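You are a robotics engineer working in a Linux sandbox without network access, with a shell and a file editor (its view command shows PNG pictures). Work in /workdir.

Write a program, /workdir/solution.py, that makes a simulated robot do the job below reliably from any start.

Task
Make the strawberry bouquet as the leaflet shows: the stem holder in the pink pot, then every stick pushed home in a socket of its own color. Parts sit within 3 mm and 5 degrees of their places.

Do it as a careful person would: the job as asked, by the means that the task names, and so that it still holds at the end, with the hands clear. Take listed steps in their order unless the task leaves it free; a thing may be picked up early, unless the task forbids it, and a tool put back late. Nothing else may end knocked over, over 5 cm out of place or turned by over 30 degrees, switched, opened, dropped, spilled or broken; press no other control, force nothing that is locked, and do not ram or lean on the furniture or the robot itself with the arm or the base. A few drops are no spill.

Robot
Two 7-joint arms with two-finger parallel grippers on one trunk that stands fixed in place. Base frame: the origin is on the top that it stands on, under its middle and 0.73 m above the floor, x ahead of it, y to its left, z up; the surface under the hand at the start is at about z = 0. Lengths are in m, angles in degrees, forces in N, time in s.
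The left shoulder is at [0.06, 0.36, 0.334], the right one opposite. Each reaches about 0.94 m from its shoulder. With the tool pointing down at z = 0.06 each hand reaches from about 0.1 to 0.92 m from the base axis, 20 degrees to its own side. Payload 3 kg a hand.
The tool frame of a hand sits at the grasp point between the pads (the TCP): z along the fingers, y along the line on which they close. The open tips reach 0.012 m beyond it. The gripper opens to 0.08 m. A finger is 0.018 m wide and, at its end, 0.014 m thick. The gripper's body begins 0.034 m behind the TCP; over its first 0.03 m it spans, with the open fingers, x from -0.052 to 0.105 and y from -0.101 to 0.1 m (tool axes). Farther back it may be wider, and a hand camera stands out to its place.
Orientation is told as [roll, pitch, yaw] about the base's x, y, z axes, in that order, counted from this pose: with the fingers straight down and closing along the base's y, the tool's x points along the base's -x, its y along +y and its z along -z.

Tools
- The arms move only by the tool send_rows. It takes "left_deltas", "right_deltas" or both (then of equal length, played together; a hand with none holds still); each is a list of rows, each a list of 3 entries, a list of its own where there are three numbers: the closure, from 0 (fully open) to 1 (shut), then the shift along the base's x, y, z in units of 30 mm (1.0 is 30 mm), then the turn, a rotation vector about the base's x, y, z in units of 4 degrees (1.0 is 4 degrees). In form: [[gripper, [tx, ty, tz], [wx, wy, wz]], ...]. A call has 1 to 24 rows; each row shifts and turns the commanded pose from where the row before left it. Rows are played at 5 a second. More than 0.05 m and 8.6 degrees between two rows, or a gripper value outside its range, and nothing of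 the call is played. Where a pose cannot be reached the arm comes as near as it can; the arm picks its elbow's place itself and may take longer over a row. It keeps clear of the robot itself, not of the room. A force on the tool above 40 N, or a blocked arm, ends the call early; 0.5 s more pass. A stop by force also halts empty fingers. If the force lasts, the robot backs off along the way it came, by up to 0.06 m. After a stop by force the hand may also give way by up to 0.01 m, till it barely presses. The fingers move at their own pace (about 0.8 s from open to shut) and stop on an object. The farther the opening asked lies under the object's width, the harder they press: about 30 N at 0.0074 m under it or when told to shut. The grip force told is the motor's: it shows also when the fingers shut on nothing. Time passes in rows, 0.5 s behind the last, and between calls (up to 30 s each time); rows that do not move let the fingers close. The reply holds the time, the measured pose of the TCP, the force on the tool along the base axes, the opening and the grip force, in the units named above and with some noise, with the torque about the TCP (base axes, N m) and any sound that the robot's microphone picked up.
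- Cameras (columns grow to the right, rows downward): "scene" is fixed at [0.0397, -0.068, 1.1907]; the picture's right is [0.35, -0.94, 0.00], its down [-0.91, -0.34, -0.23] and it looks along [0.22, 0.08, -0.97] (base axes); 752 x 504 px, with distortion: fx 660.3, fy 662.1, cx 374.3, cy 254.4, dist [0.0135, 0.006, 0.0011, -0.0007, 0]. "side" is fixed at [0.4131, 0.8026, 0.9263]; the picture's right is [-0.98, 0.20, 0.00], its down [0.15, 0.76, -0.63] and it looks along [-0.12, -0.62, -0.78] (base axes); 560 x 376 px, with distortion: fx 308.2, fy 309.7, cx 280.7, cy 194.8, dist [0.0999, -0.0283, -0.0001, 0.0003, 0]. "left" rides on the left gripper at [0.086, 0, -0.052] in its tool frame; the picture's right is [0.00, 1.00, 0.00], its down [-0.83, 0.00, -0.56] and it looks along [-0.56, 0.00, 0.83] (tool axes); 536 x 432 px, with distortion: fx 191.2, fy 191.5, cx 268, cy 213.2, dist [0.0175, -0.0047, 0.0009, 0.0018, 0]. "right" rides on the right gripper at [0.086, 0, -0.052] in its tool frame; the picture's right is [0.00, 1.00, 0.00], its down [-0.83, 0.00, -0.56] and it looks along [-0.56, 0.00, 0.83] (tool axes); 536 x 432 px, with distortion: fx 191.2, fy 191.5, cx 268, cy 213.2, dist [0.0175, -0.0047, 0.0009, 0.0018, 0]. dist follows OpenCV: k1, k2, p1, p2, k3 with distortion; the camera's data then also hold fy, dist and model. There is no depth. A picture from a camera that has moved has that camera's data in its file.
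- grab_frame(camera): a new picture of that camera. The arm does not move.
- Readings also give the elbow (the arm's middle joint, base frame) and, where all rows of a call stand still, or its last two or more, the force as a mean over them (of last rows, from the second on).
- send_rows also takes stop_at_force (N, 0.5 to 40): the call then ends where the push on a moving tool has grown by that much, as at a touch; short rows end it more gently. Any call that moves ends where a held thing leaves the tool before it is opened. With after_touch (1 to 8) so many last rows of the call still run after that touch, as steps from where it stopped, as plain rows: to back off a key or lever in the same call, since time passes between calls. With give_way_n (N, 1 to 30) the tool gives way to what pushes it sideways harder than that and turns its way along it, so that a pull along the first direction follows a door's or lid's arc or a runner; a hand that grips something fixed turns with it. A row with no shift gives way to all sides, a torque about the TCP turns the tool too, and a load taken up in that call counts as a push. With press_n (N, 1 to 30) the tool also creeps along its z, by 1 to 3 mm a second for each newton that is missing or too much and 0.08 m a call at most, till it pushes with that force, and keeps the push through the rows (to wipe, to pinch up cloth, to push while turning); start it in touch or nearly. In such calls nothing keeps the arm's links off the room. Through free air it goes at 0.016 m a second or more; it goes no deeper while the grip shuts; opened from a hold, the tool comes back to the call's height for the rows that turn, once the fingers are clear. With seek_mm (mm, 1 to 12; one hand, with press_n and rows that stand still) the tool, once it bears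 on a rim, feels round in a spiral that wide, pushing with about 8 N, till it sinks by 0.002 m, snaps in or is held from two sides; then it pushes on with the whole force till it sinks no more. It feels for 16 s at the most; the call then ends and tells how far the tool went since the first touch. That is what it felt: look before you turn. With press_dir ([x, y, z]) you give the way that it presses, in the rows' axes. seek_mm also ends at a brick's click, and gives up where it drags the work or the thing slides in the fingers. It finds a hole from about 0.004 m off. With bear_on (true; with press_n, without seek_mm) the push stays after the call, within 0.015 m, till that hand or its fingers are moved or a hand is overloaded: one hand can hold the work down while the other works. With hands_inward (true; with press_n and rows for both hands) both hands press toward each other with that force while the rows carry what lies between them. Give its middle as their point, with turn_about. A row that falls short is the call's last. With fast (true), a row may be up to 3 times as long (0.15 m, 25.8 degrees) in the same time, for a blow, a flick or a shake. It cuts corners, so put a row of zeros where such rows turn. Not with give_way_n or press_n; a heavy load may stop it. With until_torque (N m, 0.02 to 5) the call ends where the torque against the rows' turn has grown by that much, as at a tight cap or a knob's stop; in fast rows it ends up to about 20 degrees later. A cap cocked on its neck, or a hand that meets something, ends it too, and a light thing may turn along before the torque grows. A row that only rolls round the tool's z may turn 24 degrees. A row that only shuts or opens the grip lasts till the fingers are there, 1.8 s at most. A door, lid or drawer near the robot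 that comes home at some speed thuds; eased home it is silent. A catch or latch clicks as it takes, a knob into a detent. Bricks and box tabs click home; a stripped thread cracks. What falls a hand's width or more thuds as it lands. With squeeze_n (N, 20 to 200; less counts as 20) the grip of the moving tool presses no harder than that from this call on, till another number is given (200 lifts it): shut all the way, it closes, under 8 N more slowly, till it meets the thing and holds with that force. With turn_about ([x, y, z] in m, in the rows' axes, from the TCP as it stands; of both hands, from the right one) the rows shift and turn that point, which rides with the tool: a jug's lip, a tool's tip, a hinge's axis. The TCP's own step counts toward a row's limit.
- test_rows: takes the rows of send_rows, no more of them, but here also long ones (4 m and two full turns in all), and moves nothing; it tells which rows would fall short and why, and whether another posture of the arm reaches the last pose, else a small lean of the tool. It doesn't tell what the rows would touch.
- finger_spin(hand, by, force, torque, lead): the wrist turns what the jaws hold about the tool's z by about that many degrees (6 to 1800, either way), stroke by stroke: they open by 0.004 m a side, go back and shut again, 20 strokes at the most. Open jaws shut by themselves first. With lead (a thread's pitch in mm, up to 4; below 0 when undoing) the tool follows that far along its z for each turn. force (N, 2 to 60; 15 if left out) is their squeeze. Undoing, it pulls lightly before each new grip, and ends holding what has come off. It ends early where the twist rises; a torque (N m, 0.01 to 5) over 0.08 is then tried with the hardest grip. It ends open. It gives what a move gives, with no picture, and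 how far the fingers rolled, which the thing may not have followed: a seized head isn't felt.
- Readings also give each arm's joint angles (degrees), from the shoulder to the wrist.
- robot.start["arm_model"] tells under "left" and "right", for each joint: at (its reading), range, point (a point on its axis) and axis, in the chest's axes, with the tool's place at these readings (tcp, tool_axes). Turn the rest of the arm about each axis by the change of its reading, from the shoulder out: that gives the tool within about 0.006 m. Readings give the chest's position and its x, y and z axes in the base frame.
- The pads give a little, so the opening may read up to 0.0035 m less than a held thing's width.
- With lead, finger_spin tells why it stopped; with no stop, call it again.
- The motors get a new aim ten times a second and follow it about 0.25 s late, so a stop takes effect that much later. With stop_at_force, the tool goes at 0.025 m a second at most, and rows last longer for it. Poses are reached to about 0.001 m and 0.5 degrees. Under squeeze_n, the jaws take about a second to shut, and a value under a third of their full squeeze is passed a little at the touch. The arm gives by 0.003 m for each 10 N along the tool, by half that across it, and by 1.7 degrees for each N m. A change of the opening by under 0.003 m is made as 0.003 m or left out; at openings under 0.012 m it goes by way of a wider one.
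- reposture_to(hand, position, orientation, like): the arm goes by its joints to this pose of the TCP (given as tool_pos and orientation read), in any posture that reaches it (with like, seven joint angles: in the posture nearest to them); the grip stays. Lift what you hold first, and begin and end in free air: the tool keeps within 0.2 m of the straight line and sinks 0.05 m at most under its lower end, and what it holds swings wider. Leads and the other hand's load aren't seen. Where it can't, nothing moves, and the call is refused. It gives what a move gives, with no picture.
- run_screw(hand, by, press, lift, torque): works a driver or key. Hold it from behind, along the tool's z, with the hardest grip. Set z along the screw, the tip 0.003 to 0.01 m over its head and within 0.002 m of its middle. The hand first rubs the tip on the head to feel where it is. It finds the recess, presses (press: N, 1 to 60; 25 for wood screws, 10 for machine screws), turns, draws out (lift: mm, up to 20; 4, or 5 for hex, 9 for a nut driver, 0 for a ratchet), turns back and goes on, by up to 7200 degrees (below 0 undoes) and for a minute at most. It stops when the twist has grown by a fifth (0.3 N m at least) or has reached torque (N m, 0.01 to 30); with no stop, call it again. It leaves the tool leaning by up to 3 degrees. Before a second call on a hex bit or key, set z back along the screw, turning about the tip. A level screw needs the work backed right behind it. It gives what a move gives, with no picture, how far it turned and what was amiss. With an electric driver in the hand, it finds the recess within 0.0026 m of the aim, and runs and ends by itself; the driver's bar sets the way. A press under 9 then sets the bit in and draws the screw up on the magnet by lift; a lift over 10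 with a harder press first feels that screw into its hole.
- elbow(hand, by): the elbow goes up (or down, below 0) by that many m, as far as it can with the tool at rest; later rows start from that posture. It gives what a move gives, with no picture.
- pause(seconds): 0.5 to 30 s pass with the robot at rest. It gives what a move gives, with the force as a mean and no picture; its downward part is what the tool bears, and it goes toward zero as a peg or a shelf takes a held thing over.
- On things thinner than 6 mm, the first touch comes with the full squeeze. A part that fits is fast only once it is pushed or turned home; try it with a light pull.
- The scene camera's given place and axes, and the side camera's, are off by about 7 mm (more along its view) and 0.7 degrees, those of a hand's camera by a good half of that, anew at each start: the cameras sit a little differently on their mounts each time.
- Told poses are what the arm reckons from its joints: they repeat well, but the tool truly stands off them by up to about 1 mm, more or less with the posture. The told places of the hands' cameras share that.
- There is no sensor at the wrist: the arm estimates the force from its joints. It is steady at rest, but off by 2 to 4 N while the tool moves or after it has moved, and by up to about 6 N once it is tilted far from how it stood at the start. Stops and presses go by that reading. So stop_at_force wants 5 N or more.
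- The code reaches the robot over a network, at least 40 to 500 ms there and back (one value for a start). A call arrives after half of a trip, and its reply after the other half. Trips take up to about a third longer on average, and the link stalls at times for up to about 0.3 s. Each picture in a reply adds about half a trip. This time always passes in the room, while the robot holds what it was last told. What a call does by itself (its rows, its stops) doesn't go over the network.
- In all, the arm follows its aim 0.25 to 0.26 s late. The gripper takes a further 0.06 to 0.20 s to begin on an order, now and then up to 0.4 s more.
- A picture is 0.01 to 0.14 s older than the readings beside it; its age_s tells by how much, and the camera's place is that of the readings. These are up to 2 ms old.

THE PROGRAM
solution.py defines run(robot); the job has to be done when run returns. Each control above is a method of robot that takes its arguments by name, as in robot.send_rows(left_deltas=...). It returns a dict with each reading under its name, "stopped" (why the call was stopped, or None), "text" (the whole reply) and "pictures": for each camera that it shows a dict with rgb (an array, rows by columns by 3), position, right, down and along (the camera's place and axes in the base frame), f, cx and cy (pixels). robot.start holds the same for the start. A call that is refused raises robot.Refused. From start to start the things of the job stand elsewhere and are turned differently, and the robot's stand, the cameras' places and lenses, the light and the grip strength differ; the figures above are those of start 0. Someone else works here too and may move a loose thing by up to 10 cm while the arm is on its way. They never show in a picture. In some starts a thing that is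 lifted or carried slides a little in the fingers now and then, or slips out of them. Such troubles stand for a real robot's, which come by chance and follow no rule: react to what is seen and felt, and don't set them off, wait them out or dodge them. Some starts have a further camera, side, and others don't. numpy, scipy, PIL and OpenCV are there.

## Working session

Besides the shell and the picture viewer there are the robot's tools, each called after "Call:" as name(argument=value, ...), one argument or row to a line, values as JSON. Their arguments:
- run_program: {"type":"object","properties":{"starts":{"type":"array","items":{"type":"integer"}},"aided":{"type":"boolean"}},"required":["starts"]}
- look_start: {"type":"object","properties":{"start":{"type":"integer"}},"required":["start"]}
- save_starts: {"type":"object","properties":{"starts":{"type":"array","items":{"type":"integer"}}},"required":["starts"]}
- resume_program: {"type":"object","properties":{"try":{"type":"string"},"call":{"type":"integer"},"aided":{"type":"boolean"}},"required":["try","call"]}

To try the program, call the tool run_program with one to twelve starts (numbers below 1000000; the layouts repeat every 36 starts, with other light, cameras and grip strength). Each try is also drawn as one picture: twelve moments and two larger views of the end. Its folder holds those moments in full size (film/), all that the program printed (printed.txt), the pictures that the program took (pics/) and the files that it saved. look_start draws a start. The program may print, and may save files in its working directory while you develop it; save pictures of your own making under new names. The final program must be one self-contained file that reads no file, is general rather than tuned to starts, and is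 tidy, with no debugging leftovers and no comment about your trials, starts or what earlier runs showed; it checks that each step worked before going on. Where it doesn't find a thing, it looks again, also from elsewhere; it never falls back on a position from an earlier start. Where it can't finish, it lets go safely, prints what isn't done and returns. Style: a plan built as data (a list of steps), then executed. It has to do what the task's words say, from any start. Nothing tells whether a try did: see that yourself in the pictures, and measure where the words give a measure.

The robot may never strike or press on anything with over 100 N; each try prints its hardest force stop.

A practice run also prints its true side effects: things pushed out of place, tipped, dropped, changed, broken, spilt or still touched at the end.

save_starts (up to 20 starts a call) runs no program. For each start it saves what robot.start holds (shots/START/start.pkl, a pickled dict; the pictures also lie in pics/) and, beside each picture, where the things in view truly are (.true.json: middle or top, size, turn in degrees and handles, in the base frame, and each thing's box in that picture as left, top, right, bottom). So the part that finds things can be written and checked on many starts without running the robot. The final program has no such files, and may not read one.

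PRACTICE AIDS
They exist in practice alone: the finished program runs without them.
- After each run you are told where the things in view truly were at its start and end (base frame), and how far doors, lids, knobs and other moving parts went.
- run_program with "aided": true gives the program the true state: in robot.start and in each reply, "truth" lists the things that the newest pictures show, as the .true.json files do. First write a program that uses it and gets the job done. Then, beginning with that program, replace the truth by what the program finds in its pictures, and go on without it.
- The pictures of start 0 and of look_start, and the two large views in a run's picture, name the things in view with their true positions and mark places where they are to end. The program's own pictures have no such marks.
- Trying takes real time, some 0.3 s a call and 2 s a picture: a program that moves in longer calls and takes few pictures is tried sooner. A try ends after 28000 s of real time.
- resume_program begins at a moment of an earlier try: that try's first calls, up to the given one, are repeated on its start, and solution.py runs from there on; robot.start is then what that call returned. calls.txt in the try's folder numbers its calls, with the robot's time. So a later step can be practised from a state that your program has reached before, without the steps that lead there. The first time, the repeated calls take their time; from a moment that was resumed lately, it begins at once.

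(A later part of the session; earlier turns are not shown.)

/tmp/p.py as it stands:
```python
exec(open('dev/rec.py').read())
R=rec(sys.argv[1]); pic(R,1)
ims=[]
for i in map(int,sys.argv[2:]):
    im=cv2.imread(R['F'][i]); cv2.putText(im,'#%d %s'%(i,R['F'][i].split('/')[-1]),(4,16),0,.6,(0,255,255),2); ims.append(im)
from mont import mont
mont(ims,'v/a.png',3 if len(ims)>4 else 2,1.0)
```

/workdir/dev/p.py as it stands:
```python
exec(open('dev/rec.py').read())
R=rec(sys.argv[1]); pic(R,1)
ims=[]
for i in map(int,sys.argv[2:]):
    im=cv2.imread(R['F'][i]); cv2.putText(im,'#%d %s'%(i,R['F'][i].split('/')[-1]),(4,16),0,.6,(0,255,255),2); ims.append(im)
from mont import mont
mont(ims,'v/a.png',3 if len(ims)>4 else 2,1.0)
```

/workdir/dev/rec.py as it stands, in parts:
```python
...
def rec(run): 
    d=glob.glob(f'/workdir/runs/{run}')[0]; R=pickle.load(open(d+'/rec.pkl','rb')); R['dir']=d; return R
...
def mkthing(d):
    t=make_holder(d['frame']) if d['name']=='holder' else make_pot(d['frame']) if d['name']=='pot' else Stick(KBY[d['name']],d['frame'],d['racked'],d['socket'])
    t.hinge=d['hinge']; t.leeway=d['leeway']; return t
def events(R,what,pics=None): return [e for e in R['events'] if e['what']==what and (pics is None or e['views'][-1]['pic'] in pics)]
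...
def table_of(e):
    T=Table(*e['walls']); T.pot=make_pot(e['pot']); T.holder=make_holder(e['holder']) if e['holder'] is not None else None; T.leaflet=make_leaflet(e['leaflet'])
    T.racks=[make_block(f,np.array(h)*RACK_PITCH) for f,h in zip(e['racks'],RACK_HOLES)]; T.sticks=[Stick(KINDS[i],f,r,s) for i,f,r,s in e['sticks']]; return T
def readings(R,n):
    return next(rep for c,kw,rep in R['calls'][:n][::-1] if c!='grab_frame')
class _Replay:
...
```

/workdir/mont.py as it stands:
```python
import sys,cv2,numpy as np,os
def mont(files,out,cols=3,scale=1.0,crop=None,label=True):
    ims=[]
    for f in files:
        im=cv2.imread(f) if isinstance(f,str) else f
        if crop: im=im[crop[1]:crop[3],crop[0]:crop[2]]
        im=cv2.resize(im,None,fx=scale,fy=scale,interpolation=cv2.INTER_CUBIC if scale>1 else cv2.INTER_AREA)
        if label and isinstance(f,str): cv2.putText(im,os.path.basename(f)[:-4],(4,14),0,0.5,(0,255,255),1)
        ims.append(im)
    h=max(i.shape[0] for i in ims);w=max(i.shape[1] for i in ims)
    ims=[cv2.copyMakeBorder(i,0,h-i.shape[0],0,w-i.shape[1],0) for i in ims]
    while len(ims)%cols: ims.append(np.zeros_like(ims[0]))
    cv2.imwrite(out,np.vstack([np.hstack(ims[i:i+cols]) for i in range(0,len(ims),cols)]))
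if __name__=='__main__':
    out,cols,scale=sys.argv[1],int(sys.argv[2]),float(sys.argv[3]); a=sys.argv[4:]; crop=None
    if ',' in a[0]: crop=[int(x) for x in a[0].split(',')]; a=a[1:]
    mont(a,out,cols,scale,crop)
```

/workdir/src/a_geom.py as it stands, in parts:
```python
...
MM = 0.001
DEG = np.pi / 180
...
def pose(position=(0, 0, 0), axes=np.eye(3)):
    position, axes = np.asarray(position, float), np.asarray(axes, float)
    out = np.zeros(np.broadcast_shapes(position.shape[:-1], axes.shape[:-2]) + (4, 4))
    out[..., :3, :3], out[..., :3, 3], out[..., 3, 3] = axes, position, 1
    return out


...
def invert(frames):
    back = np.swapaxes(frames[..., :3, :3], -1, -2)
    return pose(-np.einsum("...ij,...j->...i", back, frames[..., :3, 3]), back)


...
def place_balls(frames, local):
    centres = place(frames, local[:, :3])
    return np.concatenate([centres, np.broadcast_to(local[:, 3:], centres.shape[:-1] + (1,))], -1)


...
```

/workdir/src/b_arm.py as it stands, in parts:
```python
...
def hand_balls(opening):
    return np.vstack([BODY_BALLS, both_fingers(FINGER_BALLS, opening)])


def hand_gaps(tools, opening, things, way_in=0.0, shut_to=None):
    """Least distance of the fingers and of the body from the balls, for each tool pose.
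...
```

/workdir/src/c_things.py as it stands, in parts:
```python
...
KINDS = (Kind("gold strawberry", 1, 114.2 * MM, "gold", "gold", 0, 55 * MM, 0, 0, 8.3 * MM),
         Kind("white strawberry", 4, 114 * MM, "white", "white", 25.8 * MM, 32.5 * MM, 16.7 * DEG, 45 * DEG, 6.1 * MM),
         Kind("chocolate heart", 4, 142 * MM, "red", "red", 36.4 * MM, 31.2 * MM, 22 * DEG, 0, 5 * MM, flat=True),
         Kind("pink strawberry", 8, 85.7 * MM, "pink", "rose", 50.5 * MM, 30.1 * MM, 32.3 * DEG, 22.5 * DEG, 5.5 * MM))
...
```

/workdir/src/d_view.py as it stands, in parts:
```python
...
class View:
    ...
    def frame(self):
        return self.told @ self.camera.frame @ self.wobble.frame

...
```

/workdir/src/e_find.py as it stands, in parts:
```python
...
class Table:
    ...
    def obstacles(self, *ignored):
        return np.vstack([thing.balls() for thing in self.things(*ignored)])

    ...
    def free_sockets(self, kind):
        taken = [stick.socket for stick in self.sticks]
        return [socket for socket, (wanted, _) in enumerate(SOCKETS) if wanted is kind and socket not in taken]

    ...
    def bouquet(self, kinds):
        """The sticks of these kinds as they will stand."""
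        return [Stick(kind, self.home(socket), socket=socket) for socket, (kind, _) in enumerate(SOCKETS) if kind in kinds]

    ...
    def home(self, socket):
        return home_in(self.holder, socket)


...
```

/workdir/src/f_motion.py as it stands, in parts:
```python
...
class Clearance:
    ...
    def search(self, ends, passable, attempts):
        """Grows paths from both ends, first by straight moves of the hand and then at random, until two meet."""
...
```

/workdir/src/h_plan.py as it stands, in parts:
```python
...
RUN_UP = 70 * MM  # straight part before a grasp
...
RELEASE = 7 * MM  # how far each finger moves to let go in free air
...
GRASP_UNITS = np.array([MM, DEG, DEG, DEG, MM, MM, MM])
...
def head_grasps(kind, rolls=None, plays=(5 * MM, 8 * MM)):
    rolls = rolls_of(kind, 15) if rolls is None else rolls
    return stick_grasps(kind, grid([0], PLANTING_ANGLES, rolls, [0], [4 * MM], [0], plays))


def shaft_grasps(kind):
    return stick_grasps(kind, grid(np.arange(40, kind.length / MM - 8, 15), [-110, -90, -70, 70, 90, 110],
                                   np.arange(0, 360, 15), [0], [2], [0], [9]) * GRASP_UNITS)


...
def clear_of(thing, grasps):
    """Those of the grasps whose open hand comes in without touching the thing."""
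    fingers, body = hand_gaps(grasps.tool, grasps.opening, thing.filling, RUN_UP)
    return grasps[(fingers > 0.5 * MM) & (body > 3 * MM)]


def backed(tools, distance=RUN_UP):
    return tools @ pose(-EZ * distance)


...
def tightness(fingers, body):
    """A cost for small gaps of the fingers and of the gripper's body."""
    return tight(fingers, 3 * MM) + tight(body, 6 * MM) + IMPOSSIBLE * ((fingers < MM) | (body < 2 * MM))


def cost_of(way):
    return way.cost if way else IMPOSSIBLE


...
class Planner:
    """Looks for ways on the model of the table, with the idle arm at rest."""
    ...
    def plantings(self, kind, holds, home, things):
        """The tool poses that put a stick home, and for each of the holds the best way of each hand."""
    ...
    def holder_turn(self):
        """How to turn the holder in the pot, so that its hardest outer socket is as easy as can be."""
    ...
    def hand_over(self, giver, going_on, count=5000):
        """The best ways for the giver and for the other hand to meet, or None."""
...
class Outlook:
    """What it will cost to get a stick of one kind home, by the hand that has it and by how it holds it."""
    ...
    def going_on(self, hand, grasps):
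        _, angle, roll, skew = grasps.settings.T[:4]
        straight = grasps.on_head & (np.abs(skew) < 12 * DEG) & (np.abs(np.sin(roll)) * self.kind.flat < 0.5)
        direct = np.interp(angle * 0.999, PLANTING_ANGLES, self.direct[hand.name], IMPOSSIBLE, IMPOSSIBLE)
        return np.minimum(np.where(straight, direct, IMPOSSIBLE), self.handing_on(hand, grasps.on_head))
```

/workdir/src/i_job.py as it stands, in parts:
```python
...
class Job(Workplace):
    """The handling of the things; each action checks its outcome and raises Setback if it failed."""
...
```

View /workdir/v/a.png

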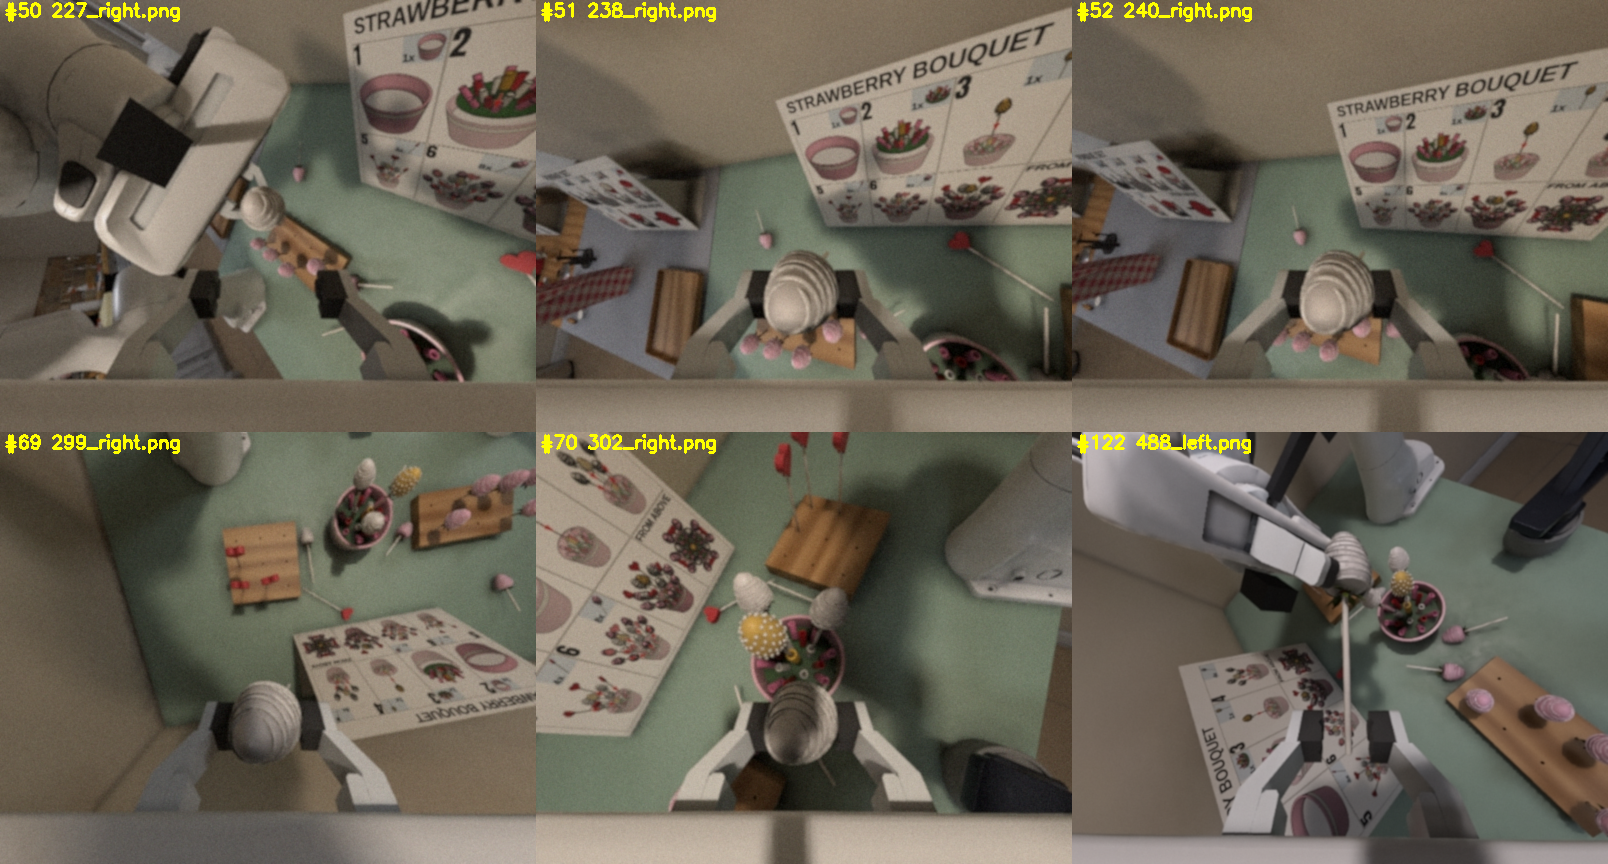

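```bash
cd /workdir && cat runs/031_*/log.txt runs/034_*/log.txt | grep "TAKE\|PICK" | grep -v holder | awk '{split($7,a,/[\[,\]]/); if(a[2]==0) print $2,($4=="red"?"heart":"berry"),int((a[3]+(a[3]<0?-5:5))/10)*10}' | sort -k1,2 -k3n | uniq -c | awk '{printf "%s %s %s:%s | ",$2,$3,$4,$1}'; echo; grep -v "see#.* pot\|see#.* holder\|touch short\|  off " runs/034_start150/log.txt | grep -n -B8 -A14 -m1 "did not get hold\|turned in the" | cut -c1-140; python3 dev/p.py 034_start149 143 144 145 146
```

```text
PICK berry -100:1 | PICK berry -80:3 | PICK berry -30:26 | PICK berry -20:28 | PICK berry -10:41 | PICK berry 0:14 | PICK berry 10:2 | PICK berry 20:8 | PICK berry 30:9 | PICK berry 40:8 | PICK berry 50:4 | PICK berry 60:6 | PICK berry 70:1 | PICK berry 80:1 | PICK berry 90:1 | PICK heart -90:3 | PICK heart -30:4 | PICK heart -20:3 | PICK heart -10:1 | PICK heart 0:20 | PICK heart 10:18 | PICK heart 30:1 | PICK heart 40:1 | PICK heart 90:1 | TAKE berry -30:12 | TAKE berry -20:15 | TAKE berry -10:24 | TAKE berry 0:19 | TAKE berry 10:5 | TAKE berry 20:9 | TAKE berry 30:10 | TAKE berry 40:8 | TAKE berry 50:4 | TAKE berry 60:3 | TAKE heart -30:4 | TAKE heart -20:3 | TAKE heart -10:1 | TAKE heart 0:3 | TAKE heart 10:4 | TAKE heart 20:4 | TAKE heart 30:4 | TAKE heart 40:2 | TAKE heart 50:3 | 
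83-489     hold#63 was 0.76 ev 0.74 [.68,.87,.67] dtip [-0.5,-0.1,-0.4] 
84-497     stands#64 True ev 0.53 [.54,.5,.87] lean 1.5 roll 1.0 
85-497   PICK left red [.214,-.274,.007] set [86,90,87,-5,7,3,8] cost 8.5 exit 1 call 267
86-502     see#65 red  ev 0.72 [.63,.9,.75] d [0.6,0.5,0.3] 0deg 
87-505     see#66 red  ev 0.69 [.63,.82,.73] d [-0.2,0.2,-0.5] 0deg 
88-508     shut 2.8 of 4.0 grips 20.8 0.1
89-526     see#67 red NOT SEEN ev 0.25 [.23,.3,.65] d [0.0,0.0,0.0] 0deg 
90-526     see#67 red  ev 0.48 [.5,.44,.5] d [1.3,124.2,-54.1] 103deg 
91:Another way is needed: the stick has turned in the fingers.
92-545     see#69 red NOT SEEN ev 0.41 [.5,.24,.5] d [0.0,0.0,0.0] 0deg 
93-545     see#69 red  ev 0.44 [.5,.31,.5] d [1.8,6.6,0.5] 3deg 
94-Another way is needed: the stick has turned in the fingers.
95-562     see#71 red NOT SEEN ev 0.42 [.5,.27,.5] d [0.0,0.0,0.0] 0deg 
96-562     see#71 red  ev 0.44 [.5,.32,.5] d [4.8,-1.6,-1.7] 4deg 
97-562   TAKE right red [.482,.118,.273] set [130,-110,135,0,2,0,9] cost 10.3 exit None call 303
98-566     see#72 red  ev 0.40 [.5,.2,.5] d [-8.5,3.5,3.1] 3deg 
99-570     shut 0.0 of 4.0 grips 21.0 16.4
100-Setback: the right hand did not get hold.
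101-629 SURVEY pics 73-86 sticks 16 loose 3 planted 8 seated True
102-645     see#87 red NOT SEEN ev 0.26 [.5,.16,.5] d [0.0,0.0,0.0] 0deg 
103-645     see#87 red  ev 0.42 [.5,.26,.5] d [-43.2,-30.0,-55.8] 55deg 
104-Another way is needed: the stick has turned in the fingers.
105-654     see#89 red NOT SEEN ev 0.02 [.18,.14,.13] d [0.0,0.0,0.0] 0deg 
```

View /workdir/v/a.png

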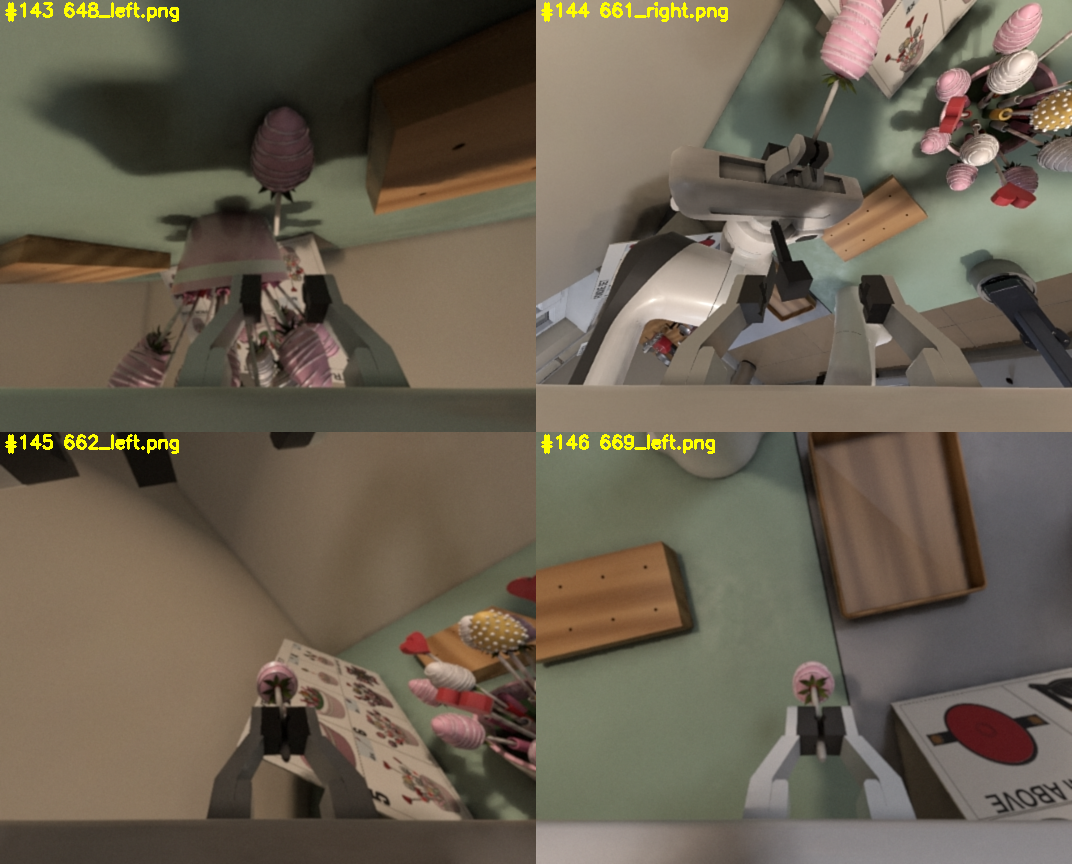

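```bash
cd /workdir && cat src/c_things.py; sed -n '1,157p' src/a_geom.py | grep -n "^def \|^class \|^import\|^from\|^[A-Z_]* =" | cut -c1-150
```

```text
# ---------------------------------------------------------------------------- the things

@dataclass(eq=False)
class Solid:
    """A convex part of one colour, given by points that span it."""
    points: np.ndarray
    colour: str


@dataclass(eq=False)
class Thing:
    """Something with a pose.  leeway says how far a fit may shift it and turn it about its hinge."""
    frame: np.ndarray
    leeway: np.ndarray
    solids: tuple = ()
    filling: np.ndarray = None
    kind = shaft = None
    hinge = pose()

    @property
    def position(self):
        return self.frame[:3, 3]

    @property
    def axis(self):
        return self.frame[:3, 2]

    def balls(self):
        return place_balls(self.frame, self.filling)

    def at(self, frame):
        twin = copy.copy(self)
        twin.frame = frame
        return twin

    def loosened(self, leeway):
        """A twin with this leeway along and about the base's axes."""
        twin = copy.copy(self)
        twin.hinge, twin.leeway = pose(axes=self.frame[:3, :3].T), leeway
        return twin


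def leeway(shift_mm, turn_deg):
    return np.concatenate([np.broadcast_to(shift_mm, 3) * MM, np.broadcast_to(turn_deg, 3) * DEG])


def rings(profile, count=24):
    """Points of a body of revolution, from its (radius, height) pairs."""
    around = heading(np.arange(count) * 2 * np.pi / count)
    return np.vstack([around * radius + EZ * height for radius, height in profile])


def ring_of_balls(radius, height, size):
    return balls(rings([(radius, height)], max(1, int(2 * np.pi * radius / (0.8 * size)))), size)


SLIDING = leeway([8, 8, 0.01], [0.01, 0.01, 6])
SHAFT_RADIUS = 2 * MM
SOCKET_DEPTH = 27 * MM
HOLDER_SEAT = 50 * MM
HOLDER_RADIUS, HOLDER_TOP = 54 * MM, 8 * MM
POT_RIM = (66.7 * MM, 76 * MM)
RACK_HEIGHT = 30 * MM
RACK_HOLES = ((2, 4), (3, 3))
RACK_PITCH, RACK_FLOOR = 60 * MM, 6 * MM
LEAFLET_WIDTH, LEAFLET_FOOT, LEAFLET_TOP = 0.422, np.array([0, 0, 0.0046]), np.array([0.1417, 0, 0.25])

BERRY = rings(np.array([(3.6, 27.7), (8.7, 23.5), (13.2, 15.6), (16.3, 7.3), (17.5, 0.5), (16.6, -7.4), (14.8, -10),
                        (7, -13.7)]) * MM)
BERRY_FILLING = np.array([[0, 0, 2, 17], [0, 0, 11, 14.3], [0, 0, 20, 9], [0, 0, -13, 10], [8, 0, -3, 9], [-8, 0, -3, 9],
                          [0, 8, -3, 9], [0, -8, -3, 9]]) * MM
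HEART = np.array([[side * x, y, z] for x, z in [(0, -16), (15.4, -0.3), (17.6, 5.5), (16.4, 10.3), (12.2, 13.7)]
                  for side in (-1, 1) for y in (-5.7, 5.7)]) * MM
HEART_FILLING = balls(np.array([[x, 0, z] for x, z in [(-11.5, 7), (-6, 7.5), (0, 5), (6, 7.5), (11.5, 7), (-10, 2),
                                                       (10, 2), (-5, -3), (5, -3), (0, -9)]]) * MM, 7 * MM)


@dataclass(eq=False)
class Kind:
    """A kind of stick, with the ring of sockets that takes it."""
    name: str
    count: int
    length: float  # from the middle of the head to the tip
    colour: str
    socket_colour: str
    ring: float  # radius on which the sockets' mouths lie
    height: float
    lean: float
    first_azimuth: float
    tube: float  # outer radius of a socket
    flat: bool = False

    @property
    def thickness(self):
        return 12 * MM if self.flat else 34 * MM

    def mouths(self):
        """Frames of the sockets' mouths on the holder: z points out of the socket, y away from the middle."""
        azimuths = self.first_azimuth + np.arange(self.count) * 2 * np.pi / self.count
        return pose(heading(azimuths) * self.ring + EZ * self.height,
                    spin(2, azimuths - np.pi / 2) @ spin(0, -self.lean))


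# In the order of the leaflet.
KINDS = (Kind("gold strawberry", 1, 114.2 * MM, "gold", "gold", 0, 55 * MM, 0, 0, 8.3 * MM),
         Kind("white strawberry", 4, 114 * MM, "white", "white", 25.8 * MM, 32.5 * MM, 16.7 * DEG, 45 * DEG, 6.1 * MM),
         Kind("chocolate heart", 4, 142 * MM, "red", "red", 36.4 * MM, 31.2 * MM, 22 * DEG, 0, 5 * MM, flat=True),
         Kind("pink strawberry", 8, 85.7 * MM, "pink", "rose", 50.5 * MM, 30.1 * MM, 32.3 * DEG, 22.5 * DEG, 5.5 * MM))
SOCKETS = [(kind, mouth) for kind in KINDS for mouth in kind.mouths()]


class Stick(Thing):
    """Its frame sits in the head, with z from the tip to the head and y square to a heart's faces."""

    def __init__(self, kind, frame, racked=False, socket=None):
        self.kind, self.racked, self.socket = kind, racked, socket
        self.head = HEART_FILLING if kind.flat else BERRY_FILLING
        self.stem = balls(np.outer(span(-18 * MM, -kind.length, 5 * MM), EZ), SHAFT_RADIUS + 0.5 * MM)
        roll = 20 if kind.flat else 0.01
        super().__init__(frame, leeway(0.7, [2, 2, roll]) if self.standing else leeway(6, [8, 8, roll]),
                         (Solid(HEART if kind.flat else BERRY, kind.colour),), np.vstack([self.head, self.stem]))
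        self.core = 0.7 * self.solids[0].points[np.linspace(0, len(self.solids[0].points) - 1, 20).astype(int)]
        self.shaft = ((20 if kind.flat else 25) * MM, kind.length - (SOCKET_DEPTH if self.standing else 0))
        if self.standing:
            self.hinge = pose(-EZ * kind.length)

    @property
    def standing(self):
        return self.racked or self.socket is not None

    @property
    def tip(self):
        return self.position - self.axis * self.kind.length


def make_holder(frame):
    solids = [Solid(rings([(HOLDER_RADIUS, 0), (HOLDER_RADIUS, HOLDER_TOP)], 48), "leaf")]
    filling = [ring_of_balls(radius * MM, 3.5 * MM, 6 * MM) for radius in (50, 38, 24, 10)]
    for kind, mouth in SOCKETS:
        length = (kind.height - HOLDER_TOP) / np.cos(kind.lean)
        solids.append(Solid(place(mouth, rings([(kind.tube, 0), (kind.tube, -length)], 16)), kind.socket_colour))
        filling.append(place_balls(mouth, balls(np.outer(span(-3 * MM, -length, 6 * MM), EZ), kind.tube + 0.3 * MM)))
    return Thing(frame, SLIDING, tuple(solids), np.vstack(filling))


def home_in(holder, socket):
    """The frame of a stick that is pushed home in the socket."""
    kind, mouth = SOCKETS[socket]
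    return holder.frame @ mouth @ pose(EZ * (kind.length - SOCKET_DEPTH))


def make_pot(frame):
    radius, height = POT_RIM
    filling = [ring_of_balls(radius - 4 * MM, height - 4 * MM, 5 * MM)]
    filling += [ring_of_balls(radius * wide - 12 * MM, height * high, 12 * MM)
                for wide, high in ((0.96, 0.7), (0.91, 0.45), (0.86, 0.18))]
    return Thing(frame, SLIDING, (Solid(rings([POT_RIM], 60), "pink"),), np.vstack(filling))


def make_block(frame, size):
    """A wooden rack or tray."""
    x, y = np.array(size) / 2
    edge, bulk = 4 * MM, 12 * MM
    outline = np.vstack([grid(span(edge - x, x - edge, edge * 1.5), [edge - y, y - edge], [RACK_HEIGHT - edge]),
                         grid([edge - x, x - edge], span(edge - y, y - edge, edge * 1.5), [RACK_HEIGHT - edge])])
    inside = grid(span(bulk - x, x - bulk, bulk * 1.2), span(bulk - y, y - bulk, bulk * 1.2), [RACK_HEIGHT - bulk])
    return Thing(frame, SLIDING, (Solid(grid([-x, x], [-y, y], [0, RACK_HEIGHT]), "wood"),),
                 np.vstack([balls(outline, edge + MM), balls(inside, bulk + MM)]))


def make_leaflet(frame):
    """Its frame sits in the middle of its foot, with x toward its back."""
    y, rise = LEAFLET_WIDTH / 2, LEAFLET_TOP - LEAFLET_FOOT
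    behind = unit(np.cross(EY, rise))

    def sheet(shares, widths, size):
        share, width = grid(shares, widths).T
        return balls(LEAFLET_FOOT + np.outer(share, rise) + np.outer(width, EY) + behind * size * 0.8, size)

    filling = [sheet(span(0.06, 0.94, 0.07), span(0.02 - y, y - 0.02, 0.02), 0.02),
               sheet([0, 1], span(-y, y, 0.01), 0.007), sheet(span(0, 1, 0.035), [-y, y], 0.007),
               balls(grid([LEAFLET_TOP[0]], span(0.03 - y, y - 0.03, 0.04), span(0.03, 0.18, 0.04)), 0.03)]
    corners = np.array([end + side * y * EY for end in (LEAFLET_FOOT, LEAFLET_TOP) for side in (-1, 1)])
    return Thing(frame, SLIDING, (Solid(corners, "white"),), np.vstack(filling))


7:import copy
8:import itertools
9:from contextlib import contextmanager, suppress
10:from dataclasses import dataclass, field, replace
11:from functools import cache, cached_property
13:import cv2
14:import numpy as np
15:from scipy import ndimage, optimize
16:from scipy.spatial import cKDTree
17:from scipy.spatial.transform import Rotation
19:MM = 0.001
20:DEG = np.pi / 180
22:HANDS = ("left", "right")
23:OTHER = {"left": "right", "right": "left"}
24:RANDOM = np.random.default_rng(0)
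27:class Setback(Exception):
31:class Detour(Setback):
35:class Slide(Detour):
42:def norm(v):
46:def unit(v):
51:def across(v, axis):
56:def angle_between(a, b):
60:def heading(azimuth, elevation=0.0):
65:def spin(axis, angle):
76:def turn_onto(a, b):
81:def pose(position=(0, 0, 0), axes=np.eye(3)):
88:def axes_from(z, x_hint=(0.6, 0.48, 0.64)):
94:def invert(frames):
99:def place(frames, points):
104:def shifted(frames, shift):
108:def twisted(frame, twist):
113:def offset(start, end):
118:def between(start, end, share):
123:def grid(*ranges):
128:def span(low, high, step):
132:def balls(centres, radius):
138:def place_balls(frames, local):
143:def ball_gap(these, those):
151:def box_gap(x, y, z, box):
```

```bash
cd /workdir && cat > dev/t_meet.py <<'E'
exec(open('/workdir/dev/rec.py').read())
R=rec('034_start149'); S=events(R,'survey'); e=S[-1]; T=table_of(e)
print(len(S), [(x['pics'],x['calls']) for x in S])
J=Job(_Replay(R)); J.table=T; J.readings=readings(R,e['calls'])
h=mkthing(e['held'][0]); J.hands['left'].held=h
print('pos',h.position*1e3,'axis',h.axis,'tip',h.tip*1e3)
P=J.planner; O=Outlook(P,h.kind); print(O.direct)
giver,taker=J.hands['left'],J.hands['right']; stick=h
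grasps = clear_of(stick, head_grasps(stick.kind, plays=[8 * MM]) + shaft_grasps(stick.kind))
takes = stick.frame @ grasps.tool
swept = place_balls(backed(pose(), np.array([[0], [0.025], [0.05]])), hand_balls(giver.opening + 2 * RELEASE))
gaps = hand_gaps(takes, grasps.opening, np.vstack([hand_balls(giver.opening), *swept]), RUN_UP, grasps.width)
costs = (grasps.cost + O.going_on(taker, grasps) + tightness(gaps[0] - MM, gaps[1] - 4 * MM) + 0.5 * takes[:, 2, 0])
print(np.sort(costs)[[0,10,59,100]], (grasps.settings[np.argsort(costs)[:60:8]]/GRASP_UNITS))
for n in (5000,20000):
    t=time.time(); print(n,[P.hand_over(giver,O.going_on,n) is not None for _ in range(3)], time.time()-t)
E
python3 dev/t_meet.py; sed -n '/Another way is needed: the hands find no way/,$p' runs/034_start149/log.txt | grep -v "no way to meet" | cut -c1-150 | head
```

```text
4 [((1, 14), 39), ((16, 29), 86), ((115, 128), 509), ((146, 159), 649)]
pos [ -4.07    6.734 -51.721] axis [-0.255  0.121 -0.959] tip [17.823 -3.63  30.485]
{'left': array([200.176, 200.176, 200.176,   1.122, 200.176, 200.176, 200.176, 200.176, 200.176, 200.176]), 'right': array([  0.   ,   0.232,   0.581,   1.223, 200.176,   2.518,   0.621,   0.427,   1.348, 200.176])}
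[114.085 115.174 121.297 122.619] [[  70. -110.  285.    0.    2.    0.    9.]
 [  70. -110.  315.    0.    2.    0.    9.]
 [  70.  110.   75.    0.    2.    0.    9.]
 [  70.  110.  150.    0.    2.    0.    9.]
 [  70.   90.  120.    0.    2.    0.    9.]
 [  70.   90.  165.    0.    2.    0.    9.]
 [  70.   90.  330.    0.    2.    0.    9.]
 [  55.  110.  270.    0.    2.    0.    9.]]
5000 [False, False, False] 0.04640603065490723
20000 [False, False, False] 0.04701495170593262
1183 SURVEY pics 146-159 sticks 16 loose 0 planted 16 seated True
Not done: 1 of the sockets for a pink strawberry are empty.
```

```bash
cd /workdir && cat > dev/t_angle.py <<'E'
# per planted stick: angle of the hold, pictures needed to measure it, slides, feeler misses
import glob,re,sys,collections,numpy as np
rows=[]
for f in sum((glob.glob(f'/workdir/runs/{p}/log.txt') for p in sys.argv[1:]),[]):
    cur=None
    for l in open(f):
        m=re.search(r'(PICK|TAKE) (\w+) (\w+) \S+ set \[(-?\d+),(-?\d+)',l)
        if m:
            cur=None
            if m[4]=='0' and m[3]!='holder': cur=dict(run=f.split('/')[-2],kind='heart' if m[3]=='red' else m[3],a=int(m[5]),pics=0,slid=0,ins=0,off=0,ok=0); rows.append(cur)
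        elif cur:
            cur['pics']+='hold#' in l and ' at ' in l; cur['slid']+='has slid' in l; cur['ins']+='INSERT' in l; cur['off']+='   off ' in l; cur['ok']+='stands#' in l
G=collections.defaultdict(list)
for r in rows:
    if r['pics']: G[('heart' if r['kind']=='heart' else 'pink' if r['kind']=='pink' else 'long',max(min(r['a'],10),-30)//10*10)].append(r)
for k in sorted(G):
    g=G[k]; print(k,len(g),'pics/measure %.2f'%(sum(r['pics'] for r in g)/sum(max(r['ins'],1) for r in g)),'slides',dict(sorted(collections.Counter(r['slid'] for r in g).items())),'aims',dict(sorted(collections.Counter(r['off'] for r in g).items())))
E
python3 dev/t_angle.py '031_*' '034_*'; cat dev/fake.py | head -70
```

```text
('heart', -30) 8 pics/measure 1.00 slides {0: 8} aims {1: 7, 2: 1}
('heart', -20) 6 pics/measure 1.00 slides {0: 5, 1: 1} aims {1: 6}
('heart', -10) 2 pics/measure 1.00 slides {0: 1, 1: 1} aims {1: 2}
('heart', 0) 23 pics/measure 1.00 slides {0: 22, 1: 1} aims {1: 21, 2: 1, 7: 1}
('heart', 10) 37 pics/measure 1.02 slides {0: 32, 1: 5} aims {1: 37}
('long', -30) 10 pics/measure 1.15 slides {0: 6, 1: 2, 2: 1, 11: 1} aims {1: 9, 4: 1}
('long', -20) 13 pics/measure 1.00 slides {0: 11, 1: 2} aims {1: 13}
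('long', -10) 16 pics/measure 1.00 slides {0: 12, 1: 4} aims {1: 16}
('long', 0) 16 pics/measure 1.00 slides {0: 13, 1: 3} aims {1: 15, 2: 1}
('long', 10) 39 pics/measure 1.04 slides {0: 35, 1: 2, 2: 2} aims {1: 39}
('pink', -30) 28 pics/measure 1.03 slides {0: 21, 1: 5, 2: 2} aims {1: 28}
('pink', -20) 29 pics/measure 1.00 slides {0: 23, 1: 6} aims {1: 29}
('pink', -10) 48 pics/measure 1.02 slides {0: 43, 1: 4, 3: 1} aims {1: 48}
('pink', 0) 17 pics/measure 1.00 slides {0: 14, 1: 2, 3: 1} aims {1: 17}
('pink', 10) 27 pics/measure 1.04 slides {0: 17, 1: 5, 2: 4, 3: 1} aims {0: 1, 1: 24, 2: 2}
# runs solution.py on a purely kinematic robot with the vision's verdicts stubbed: catches slips in the code
import sys,os,time,pickle; sys.path.insert(0,'/workdir')
from lib0 import load
exec(compile(open('/workdir/solution.py').read(),'solution.py','exec'))
_e=open('/workdir/dev/env.py').read(); exec(_e[_e.index('def load_table'):_e.index('def top_map')])
K=int(sys.argv[1]); os.makedirs(f'/tmp/fake{K}',exist_ok=True); os.chdir(f'/tmp/fake{K}')
class Fake:
    class Refused(Exception): pass
    def __init__(s,k): s.start=load(k); s.r=dict(s.start); s.arms={h:Arm(h,s.start) for h in HANDS}; s.want=0
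    def q(s,h): return np.array(s.r[h+'_joint angles'])*DEG*s.arms[h].sense
    def put(s,h,q):
        s.r=dict(s.r); T=s.arms[h].tool(q); s.r[h+'_tool_pos']=T[:3,3]; s.r[h+'_orientation']=Rotation.from_matrix(T[:3,:3]@TOOL_DOWN).as_euler('xyz',degrees=True); s.r[h+'_joint angles']=q/DEG*s.arms[h].sense; s.r['time_s']+=1; s.r['pictures']={}
    def reposture_to(s,hand,position,orientation,like): s.put(hand,np.array(like)*DEG*s.arms[hand].sense); return s.r
    def send_rows(s,**kw):
        for h in HANDS:
            R=kw.get(h+'_deltas')
            if R:
                assert len(R)<=24 and all(norm(np.array(r[1]))*.03<=.05 and norm(np.array(r[2]))*4<=8.6 for r in R)
                T=s.arms[h].tool(s.q(h)); G=pose(T[:3,3]+.03*np.sum([r[1] for r in R],0),Rotation.from_rotvec(4*DEG*np.sum([r[2] for r in R],0)).as_matrix()@T[:3,:3])
                t=s.arms[h].follow(s.q(h),G)
                if t is None: print('NOFOLLOW'); i,q=s.arms[h].solve(G,slack=0); t=[q[np.argmin(norm(q-s.q(h)))]]
                s.put(h,t[-1]); s.r[h+'_opening']=.08*(1-R[-1][0]) if R[-1][0]<1 else s.want if s.r[h+'_opening']>s.want+.002 else s.r[h+'_opening']
        return s.r
    def grab_frame(s,camera):
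        p=dict(s.start['pictures'][camera]); T=s.arms[camera].tool(s.q(camera))@CAMERA_MOUNT; p.update(position=T[:3,3],right=T[:3,0],down=T[:3,1],along=T[:3,2]); return dict(pictures={camera:p})
F=Fake(K); _T=[]
def read_table(views,held,earlier):
    if not _T: _T.append(load_table(K))
    return _T[0]
_fit,_evi,_st=fit,evidence,shows_tip
def fit(things,views,*a,**k): _fit([t.at(t.frame) for t in things],views[-1:],(2,))
def evidence(t,v): _evi(t,v); return .6
_col=coloured
def coloured(t,v): _col(t,v); return .8
def shows_tip(v,t): _st(v,t); return True
_co=Job.shut
def co(s,w,*a): F.want=float(w.grasp.width)-.001; return _co(s,w,*a)
Job.shut=co
_ez=Job.ease
def ez(s,h,goal,*a,**k):
    r=_ez(s,h,goal,*a,**k)
    if h.held and h.held.kind and s.table.seated and min(norm(h.load.tip-(s.table.home(i)[:3,3]-s.table.home(i)[:3,2]*SOCKETS[i][0].length)) for i in range(17))<.012: return OVERSHOOT-.001
    return r
Job.ease=ez
_dr=Job.drag
def dr(s,w): _dr(s,w); w.thing.frame=shifted(w.thing.frame,w.exit[0])
Job.drag=dr
_pd=Planner.draw_pot; _jd=Job.draw_pot; _W=[]
def pd(s,*a): _W[:]=[_pd(s,*a)]; return _W[0]
def jd(s):
    _W[:]=[None]; _jd(s)
    if _W[0]: s.table.pot.frame=shifted(s.table.pot.frame,_W[0].exit[0])
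Planner.draw_pot=pd; Job.draw_pot=jd
run(F)
```

```bash
cd /workdir && cat > dev/t_sock.py <<'E'
exec(open('/workdir/dev/rec.py').read())
R=rec(sys.argv[1]); S=events(R,'survey'); e=S[2]; T=table_of(e)
J=Job(_Replay(R)); J.table=T; P=J.planner
print('pot',T.pot.position,'turn',np.degrees(np.arctan2(T.holder.frame[1,0],T.holder.frame[0,0])),'free',T.free_sockets(KINDS[3]))
holds=invert(head_grasps(KINDS[3],[0],[0]).tool)
def show(T,socks):
    P=Planner(T,J.hands,[])
    for s in socks:
        c=np.array([[cost_of(w(h)) for h in J.hands.values()] for w in P.plantings(KINDS[3],holds,T.home(s),T.obstacles())]).T
        print(s,T.home(s)[:3,3],'L',c[0].round(1).clip(0,99),'R',c[1].round(1).clip(0,99))
show(T,T.free_sockets(KINDS[3]))
full=T.sticks
T.sticks=[x for x in full if x.kind is not KINDS[3]]; print('no pinks'); show(T,range(9,17))
T.sticks=T.bouquet(KINDS[:3]); print('ideal'); show(T,[12])
t=time.time(); print(P.holder_turn()/DEG,time.time()-t)
E
python3 dev/t_sock.py 034_start153; cat src/b_arm.py
```

```text
pot [ 0.274  0.066 -0.   ] turn -31.045373825987006 free [12]
12 [0.225 0.133 0.13 ] L [99. 99. 99. 99. 99. 99. 99. 99. 99. 99.] R [99. 99. 99. 99. 99. 99. 99. 99. 99. 99.]
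no pinks
9 [0.355 0.055 0.13 ] L [ 0.2  0.2  0.4  1.3 99.   2.6  0.7 99.  99.  99. ] R [ 0.3  0.3  0.5  1.4 99.   2.6  0.7 99.  99.  99. ]
10 [0.34  0.115 0.13 ] L [ 0.2  0.3  0.5  1.9 99.   2.5  0.7  0.3  0.4  2.4] R [ 0.3  0.3  0.5  1.4 99.   2.6  0.7  0.6 99.  99. ]
11 [0.286 0.148 0.13 ] L [ 1.6  1.6  1.8 99.  99.  99.   1.9  1.9 99.  99. ] R [99.   0.4  0.5  1.3 99.   2.6 99.  99.  99.  99. ]
12 [0.225 0.133 0.13 ] L [99. 99. 99. 99. 99. 99. 99. 99. 99. 99.] R [99. 99. 99. 99. 99. 99. 99. 99. 99. 99.]
13 [0.193 0.079 0.13 ] L [99.   3.2  3.  99.  99.   4.  99.  99.  99.  99. ] R [99.  99.   1.1  1.4 99.  99.  99.  99.  99.  99. ]
14 [0.208 0.018 0.13 ] L [99.   1.   0.6  1.5 99.   2.9 99.   2.1  3.8 99. ] R [ 1.7  1.6  1.1  2.9 99.   3.8  2.5  2.7  3.8 99. ]
15 [ 0.262 -0.014  0.13 ] L [ 0.3  0.3  0.5  1.3 99.   3.   0.8  1.1  3.3 99. ] R [ 1.1  1.   1.2  2.2 99.   3.7  2.   1.8  3.8 99. ]
16 [0.323 0.001 0.13 ] L [ 0.3  0.3  0.5  1.3 99.   2.5  0.8  0.5  1.6  2.9] R [ 0.5  0.4  0.6  1.6 99.   2.7  1.   0.5  1.6  3. ]
ideal
12 [0.225 0.133 0.13 ] L [99.  99.  99.  99.  99.  99.  99.  99.   5.2 99. ] R [99. 99. 99. 99. 99. 99. 99. 99. 99. 99.]
22.5 1.792952537536621
# ---------------------------------------------------------------------------- the arms

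TOOL_DOWN = np.diag([-1.0, 1.0, -1.0])
FULL_OPENING = 80 * MM
JOINT_OFFSETS = np.array([[0, 0, 0], [0, 0, 0], [0, 0, 0], [82.5, 0, 316], [-82.5, 0, 384],
                          [0, 0, 0], [-88, 0, 107], [0, 0, 100]]) * MM
# Balls (link, x, y, z, radius) that wrap the links of the right arm; the left is its mirror image.
LINK_BALLS = np.array([
    [0, 0, 0, -165, 62], [0, 0, -10, -110, 64], [0, 0, -35, -55, 64], [0, 0, -68, 0, 64],
    [1, 0, 20, 0, 64], [1, 0, 68, 0, 64], [1, 0, 35, 55, 64], [1, 0, 10, 110, 62], [1, 0, 0, 165, 60],
    [2, 0, 0, 220, 60], [2, 30, 15, 270, 62], [2, 82, 55, 316, 60],
    [3, 0, -55, 0, 60], [3, 0, 0, 0, 58], [3, -45, -20, 45, 62], [3, -82, 0, 95, 60],
    [4, 0, 0, -235, 58], [4, 0, 25, -185, 52], [4, 0, 60, -140, 42], [4, 0, 82, -95, 40],
    [4, 0, 88, -50, 44], [4, 0, 78, 0, 52], [4, 0, 30, 0, 56],
    [5, 0, -5, 0, 54], [5, -45, 0, -15, 54], [5, -88, 0, -35, 50], [5, -88, 0, 0, 50], [5, -88, 0, 35, 48]])
LINK_OF_BALL = LINK_BALLS[:, 0]
# Boxes of the gripper in the tool frame, mirrored in y: body, collar, block, camera, stalk, wrist.
BODY_BOXES = np.array([
    [-21, 21, -103, 103, -125, -34], [-30, 30, -40, 40, -115, -70], [-53, -20, -19, 19, -87, -45],
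    [74, 112, -15, 15, -86, -51], [20, 80, -6, 6, -103, -70], [-45, 45, -45, 45, -165, -111],
    [-26, 26, -95, 95, -163, -118]]) * MM
# Boxes of a finger, with y counted from its pad.
FINGER_BOXES = np.array([[-9, 9, 0, 14, -6, 12], [-10, 10, 1, 20, -18, -6], [-11, 11, 4, 27, -36, -18]]) * MM
BODY_CORNERS, FINGER_CORNERS = (np.vstack([grid(box[:2], box[2:4], box[4:]) for box in boxes])
                                for boxes in (BODY_BOXES, FINGER_BOXES))
BODY_BALLS = np.vstack([
    balls(grid([0], span(-84, 84, 28), [-54, -80, -106]), 25), balls([[-35, 0, -58], [-35, 0, -76]], 25),
    balls([94, 0, -68], 23), balls([[35, 0, -95], [50, 0, -88], [65, 0, -81]], 10),
    balls([0, 0, -138], 52), balls([[0, -68, -140], [0, 68, -140]], 30)]) * MM
FINGER_BALLS = np.array([[0, 7, 4, 11], [0, 10, -8, 11], [0, 16, -20, 12], [0, 17, -30, 12]]) * MM
# The camera's frame (right, down, along) in the tool frame, as built.
CAMERA_MOUNT = pose([0.0863, 0, -0.052], spin(1, -34 * DEG) @ spin(2, 90 * DEG))


def both_fingers(points, opening):
    """Points or balls of one finger, for both fingers at one or more openings."""
    one = points + np.multiply.outer(opening, np.eye(points.shape[1])[1] / 2)[..., None, :]
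    return np.concatenate([one, one * (1 - 2 * np.eye(points.shape[1])[1])], -2)


def hand_balls(opening):
    return np.vstack([BODY_BALLS, both_fingers(FINGER_BALLS, opening)])


def hand_gaps(tools, opening, things, way_in=0.0, shut_to=None):
    """Least distance of the fingers and of the body from the balls, for each tool pose.

    way_in adds the room swept while coming in along the tool's z, shut_to that swept by closing.
    """
    fingers, body = np.full((2, len(tools)), 0.04)
    outer, inner = (np.broadcast_to(gap, len(tools)).astype(np.float32) / 2
                    for gap in (opening, opening if shut_to is None else shut_to))
    chunk = max(1, 200000 // max(len(things), 1))
    for first in range(0, len(tools), chunk):
        local = place(invert(tools[first:first + chunk]), things[:, :3]).astype(np.float32)
        x, y, z = local[..., 0], np.abs(local[..., 1]), local[..., 2]
        reach = things[:, 3] + 0.04
        which, ball = np.nonzero((x > -0.053 - reach) & (x < 0.112 + reach) & (y < 0.103 + reach)
                                 & (z < 0.012 + reach) & (z > -0.165 - way_in - reach))
        x, y, z, which = x[which, ball], y[which, ball], z[which, ball], which + first
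        for out, boxes, low, high in ((fingers, FINGER_BOXES, inner[which], outer[which]), (body, BODY_BOXES, 0, 0)):
            gaps = np.min([box_gap(x, y, z, (x0, x1, y0 + low, y1 + high, z0 - way_in, z1))
                           for x0, x1, y0, y1, z0, z1 in boxes.tolist()], 0)
            np.minimum.at(out, which, gaps - things[ball, 3])
    return fingers, body


class Arm:
    """Kinematics of one arm.  Postures are in radians, with the same sense on both sides."""

    def __init__(self, name, start):
        model = start["arm_model"][name]
        self.name = name
        self.sense = np.array([-1, 1, -1, 1, -1, 1, -1]) if name == "left" else np.ones(7)
        self.shoulder = np.array(model["point"][0]) + start["chest position"]
        self.low, self.high = np.sort(np.array(model["range"]) * DEG * self.sense[:, None], 1).T
        self.low[5] = max(self.low[5], -26 * DEG)  # bent back farther, the hand comes too near the forearm
        self.foot = balls(self.shoulder * [1, 1, 0] + [[0, 0, 0.02], [0, 0, 0.09], [-0.07, 0, 0.04]],
                          [0.105, 0.08, 0.105])

    def frames(self, postures):
        """The seven link frames and the tool frame: (..., 8, 4, 4)."""
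        frame, out = pose(self.shoulder), []
        for joint in range(7):
            frame = frame @ pose(JOINT_OFFSETS[joint], spin(1 if joint % 2 else 2, postures[..., joint]))
            out.append(frame)
        return np.stack(out + [frame @ pose(JOINT_OFFSETS[7])], -3)

    def tool(self, postures):
        return self.frames(postures)[..., 7, :, :]

    def link_balls(self, frames):
        links = frames[..., LINK_OF_BALL, :3, :]
        local = LINK_BALLS[:, 1:4] * MM * [1, self.sense[0], 1]
        centres = np.einsum("...kij,kj->...ki", links[..., :3], local) + links[..., 3]
        return np.concatenate([centres, np.broadcast_to(LINK_BALLS[:, 4:] * MM, centres.shape[:-1] + (1,))], -1)

    def balls(self, posture, opening):
        """The whole arm, as the other arm has to keep clear of it."""
        frames = self.frames(posture)
        links = self.link_balls(frames) + np.outer(np.where(LINK_OF_BALL < 2, 21, 10), [0, 0, 0, MM])
        return np.vstack([self.foot, links, place_balls(frames[7], hand_balls(opening))])

    def probes(self, postures):
        """A few points of the arm, to measure how far it moves."""
        frames = self.frames(postures)
        tips = place(frames[..., 7, :, :], np.array([[0, 0, 0.1], [0.1, 0, -0.06], [0, 0.1, -0.06], [0, -0.1, -0.06]]))
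        return np.concatenate([frames[..., 3:5, :3, 3], tips], -2)

    def apart(self, postures, others):
        return norm(self.probes(postures) - self.probes(others)).max(-1)

    def slack(self, postures):
        """How far the postures stay from the joint limits."""
        return np.minimum(postures - self.low, self.high - postures).min(-1)

    def solve(self, tools, step=5 * DEG, slack=6 * DEG):
        """Postures for the tool poses, sampled over the last joint: (index of the pose, posture)."""
        tools = np.reshape(tools, (-1, 4, 4))
        last = np.arange(self.low[6] + slack, self.high[6] - slack, step)
        wrist = tools[:, None, :3, :3] @ spin(2, -last)
        back = np.einsum("nkji,nj->nki", wrist, self.shoulder - tools[:, :3, 3]) + JOINT_OFFSETS[6:].sum(0)
        (ux, _, uz), (fx, _, fz) = JOINT_OFFSETS[3:5]
        upper, fore = np.hypot(ux, uz), np.hypot(fx, fz)
        bend = ((back ** 2).sum(-1) - upper ** 2 - fore ** 2) / (2 * upper * fore)
        q4 = np.arccos(np.clip(bend, -1, 1)) + np.arctan2(ux, uz) - np.arctan2(fx, fz)
        side, ahead = uz * np.sin(q4) - ux * np.cos(q4) - fx, -(ux * np.sin(q4) + uz * np.cos(q4) + fz)
        reach = np.hypot(back[..., 0], back[..., 2])
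        index, k = np.nonzero((np.abs(bend) < 0.96) & (np.abs(ahead) < reach) & (q4 < self.high[3] - slack))
        back, wrist, q4, side, ahead, reach = (v[index, k] for v in (back, wrist, q4, side, ahead, reach))
        found = []
        for flip in (1, -1):
            q6 = flip * np.arccos(ahead / reach) - np.arctan2(back[:, 0], back[:, 2])
            q6 = (q6 + np.pi / 2) % (2 * np.pi) - np.pi / 2
            q5 = np.arctan2(-back[:, 1] * side, (np.cos(q6) * back[:, 0] + np.sin(q6) * back[:, 2]) * side)
            axes = wrist @ spin(1, -q6) @ spin(2, -q5) @ spin(1, -q4)
            for lean in (1, -1):
                found.append(np.stack([np.arctan2(lean * axes[:, 1, 2], lean * axes[:, 0, 2]),
                                       lean * np.arccos(np.clip(axes[:, 2, 2], -1, 1)),
                                       np.arctan2(lean * axes[:, 2, 1], -lean * axes[:, 2, 0]),
                                       q4, q5, q6, last[k]], 1))
        postures, index = np.concatenate(found), np.tile(index, 4)
        keep = (self.slack(postures) > slack) & (np.abs(postures[:, [0, 2]]).max(1) < 115 * DEG)
        return index[keep], postures[keep]

    def follow(self, posture, *goals, step=0.012):
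        """The postures that the controller takes on straight moves, or None where it would fall short."""
        aims, trail = [self.tool(posture)], [posture]
        for goal in goals:
            start = aims[-1]
            shift, turn = offset(start, goal)
            aims += [between(start, goal, share) for share in span(0, 1, step / max(norm(shift), 0.15 * norm(turn), 1e-6))[1:]]
        for aim in aims[1:]:
            q = trail[-1]
            for _ in range(2):
                frames = self.frames(q)
                axes = frames[np.arange(7), :3, [2, 1, 2, 1, 2, 1, 2]]
                jacobian = np.hstack([np.cross(axes, frames[7, :3, 3] - frames[:7, :3, 3]), axes]).T
                miss = np.concatenate(offset(frames[7], aim))
                q = q + jacobian.T @ np.linalg.solve(jacobian @ jacobian.T + 1e-6 * np.eye(6), miss)
            if self.slack(q) < 1.5 * DEG or np.abs(q - trail[-1]).max() > 14 * DEG or q[3] < 38 * DEG:
                return None
            trail.append(q)
        return np.array(trail)

    def strain(self, postures):
        """A cost that favours an upright elbow and joints well inside their ranges."""
        room = np.minimum(postures - self.low, self.high - postures)
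        near_limit = np.exp(-room / (np.array([15, 15, 15, 5, 15, 12, 15]) * DEG)).sum(-1)
        return (postures[..., [0, 2, 4]] ** 2 @ [0.15, 0.3, 0.15]) + 1.5 * near_limit
```

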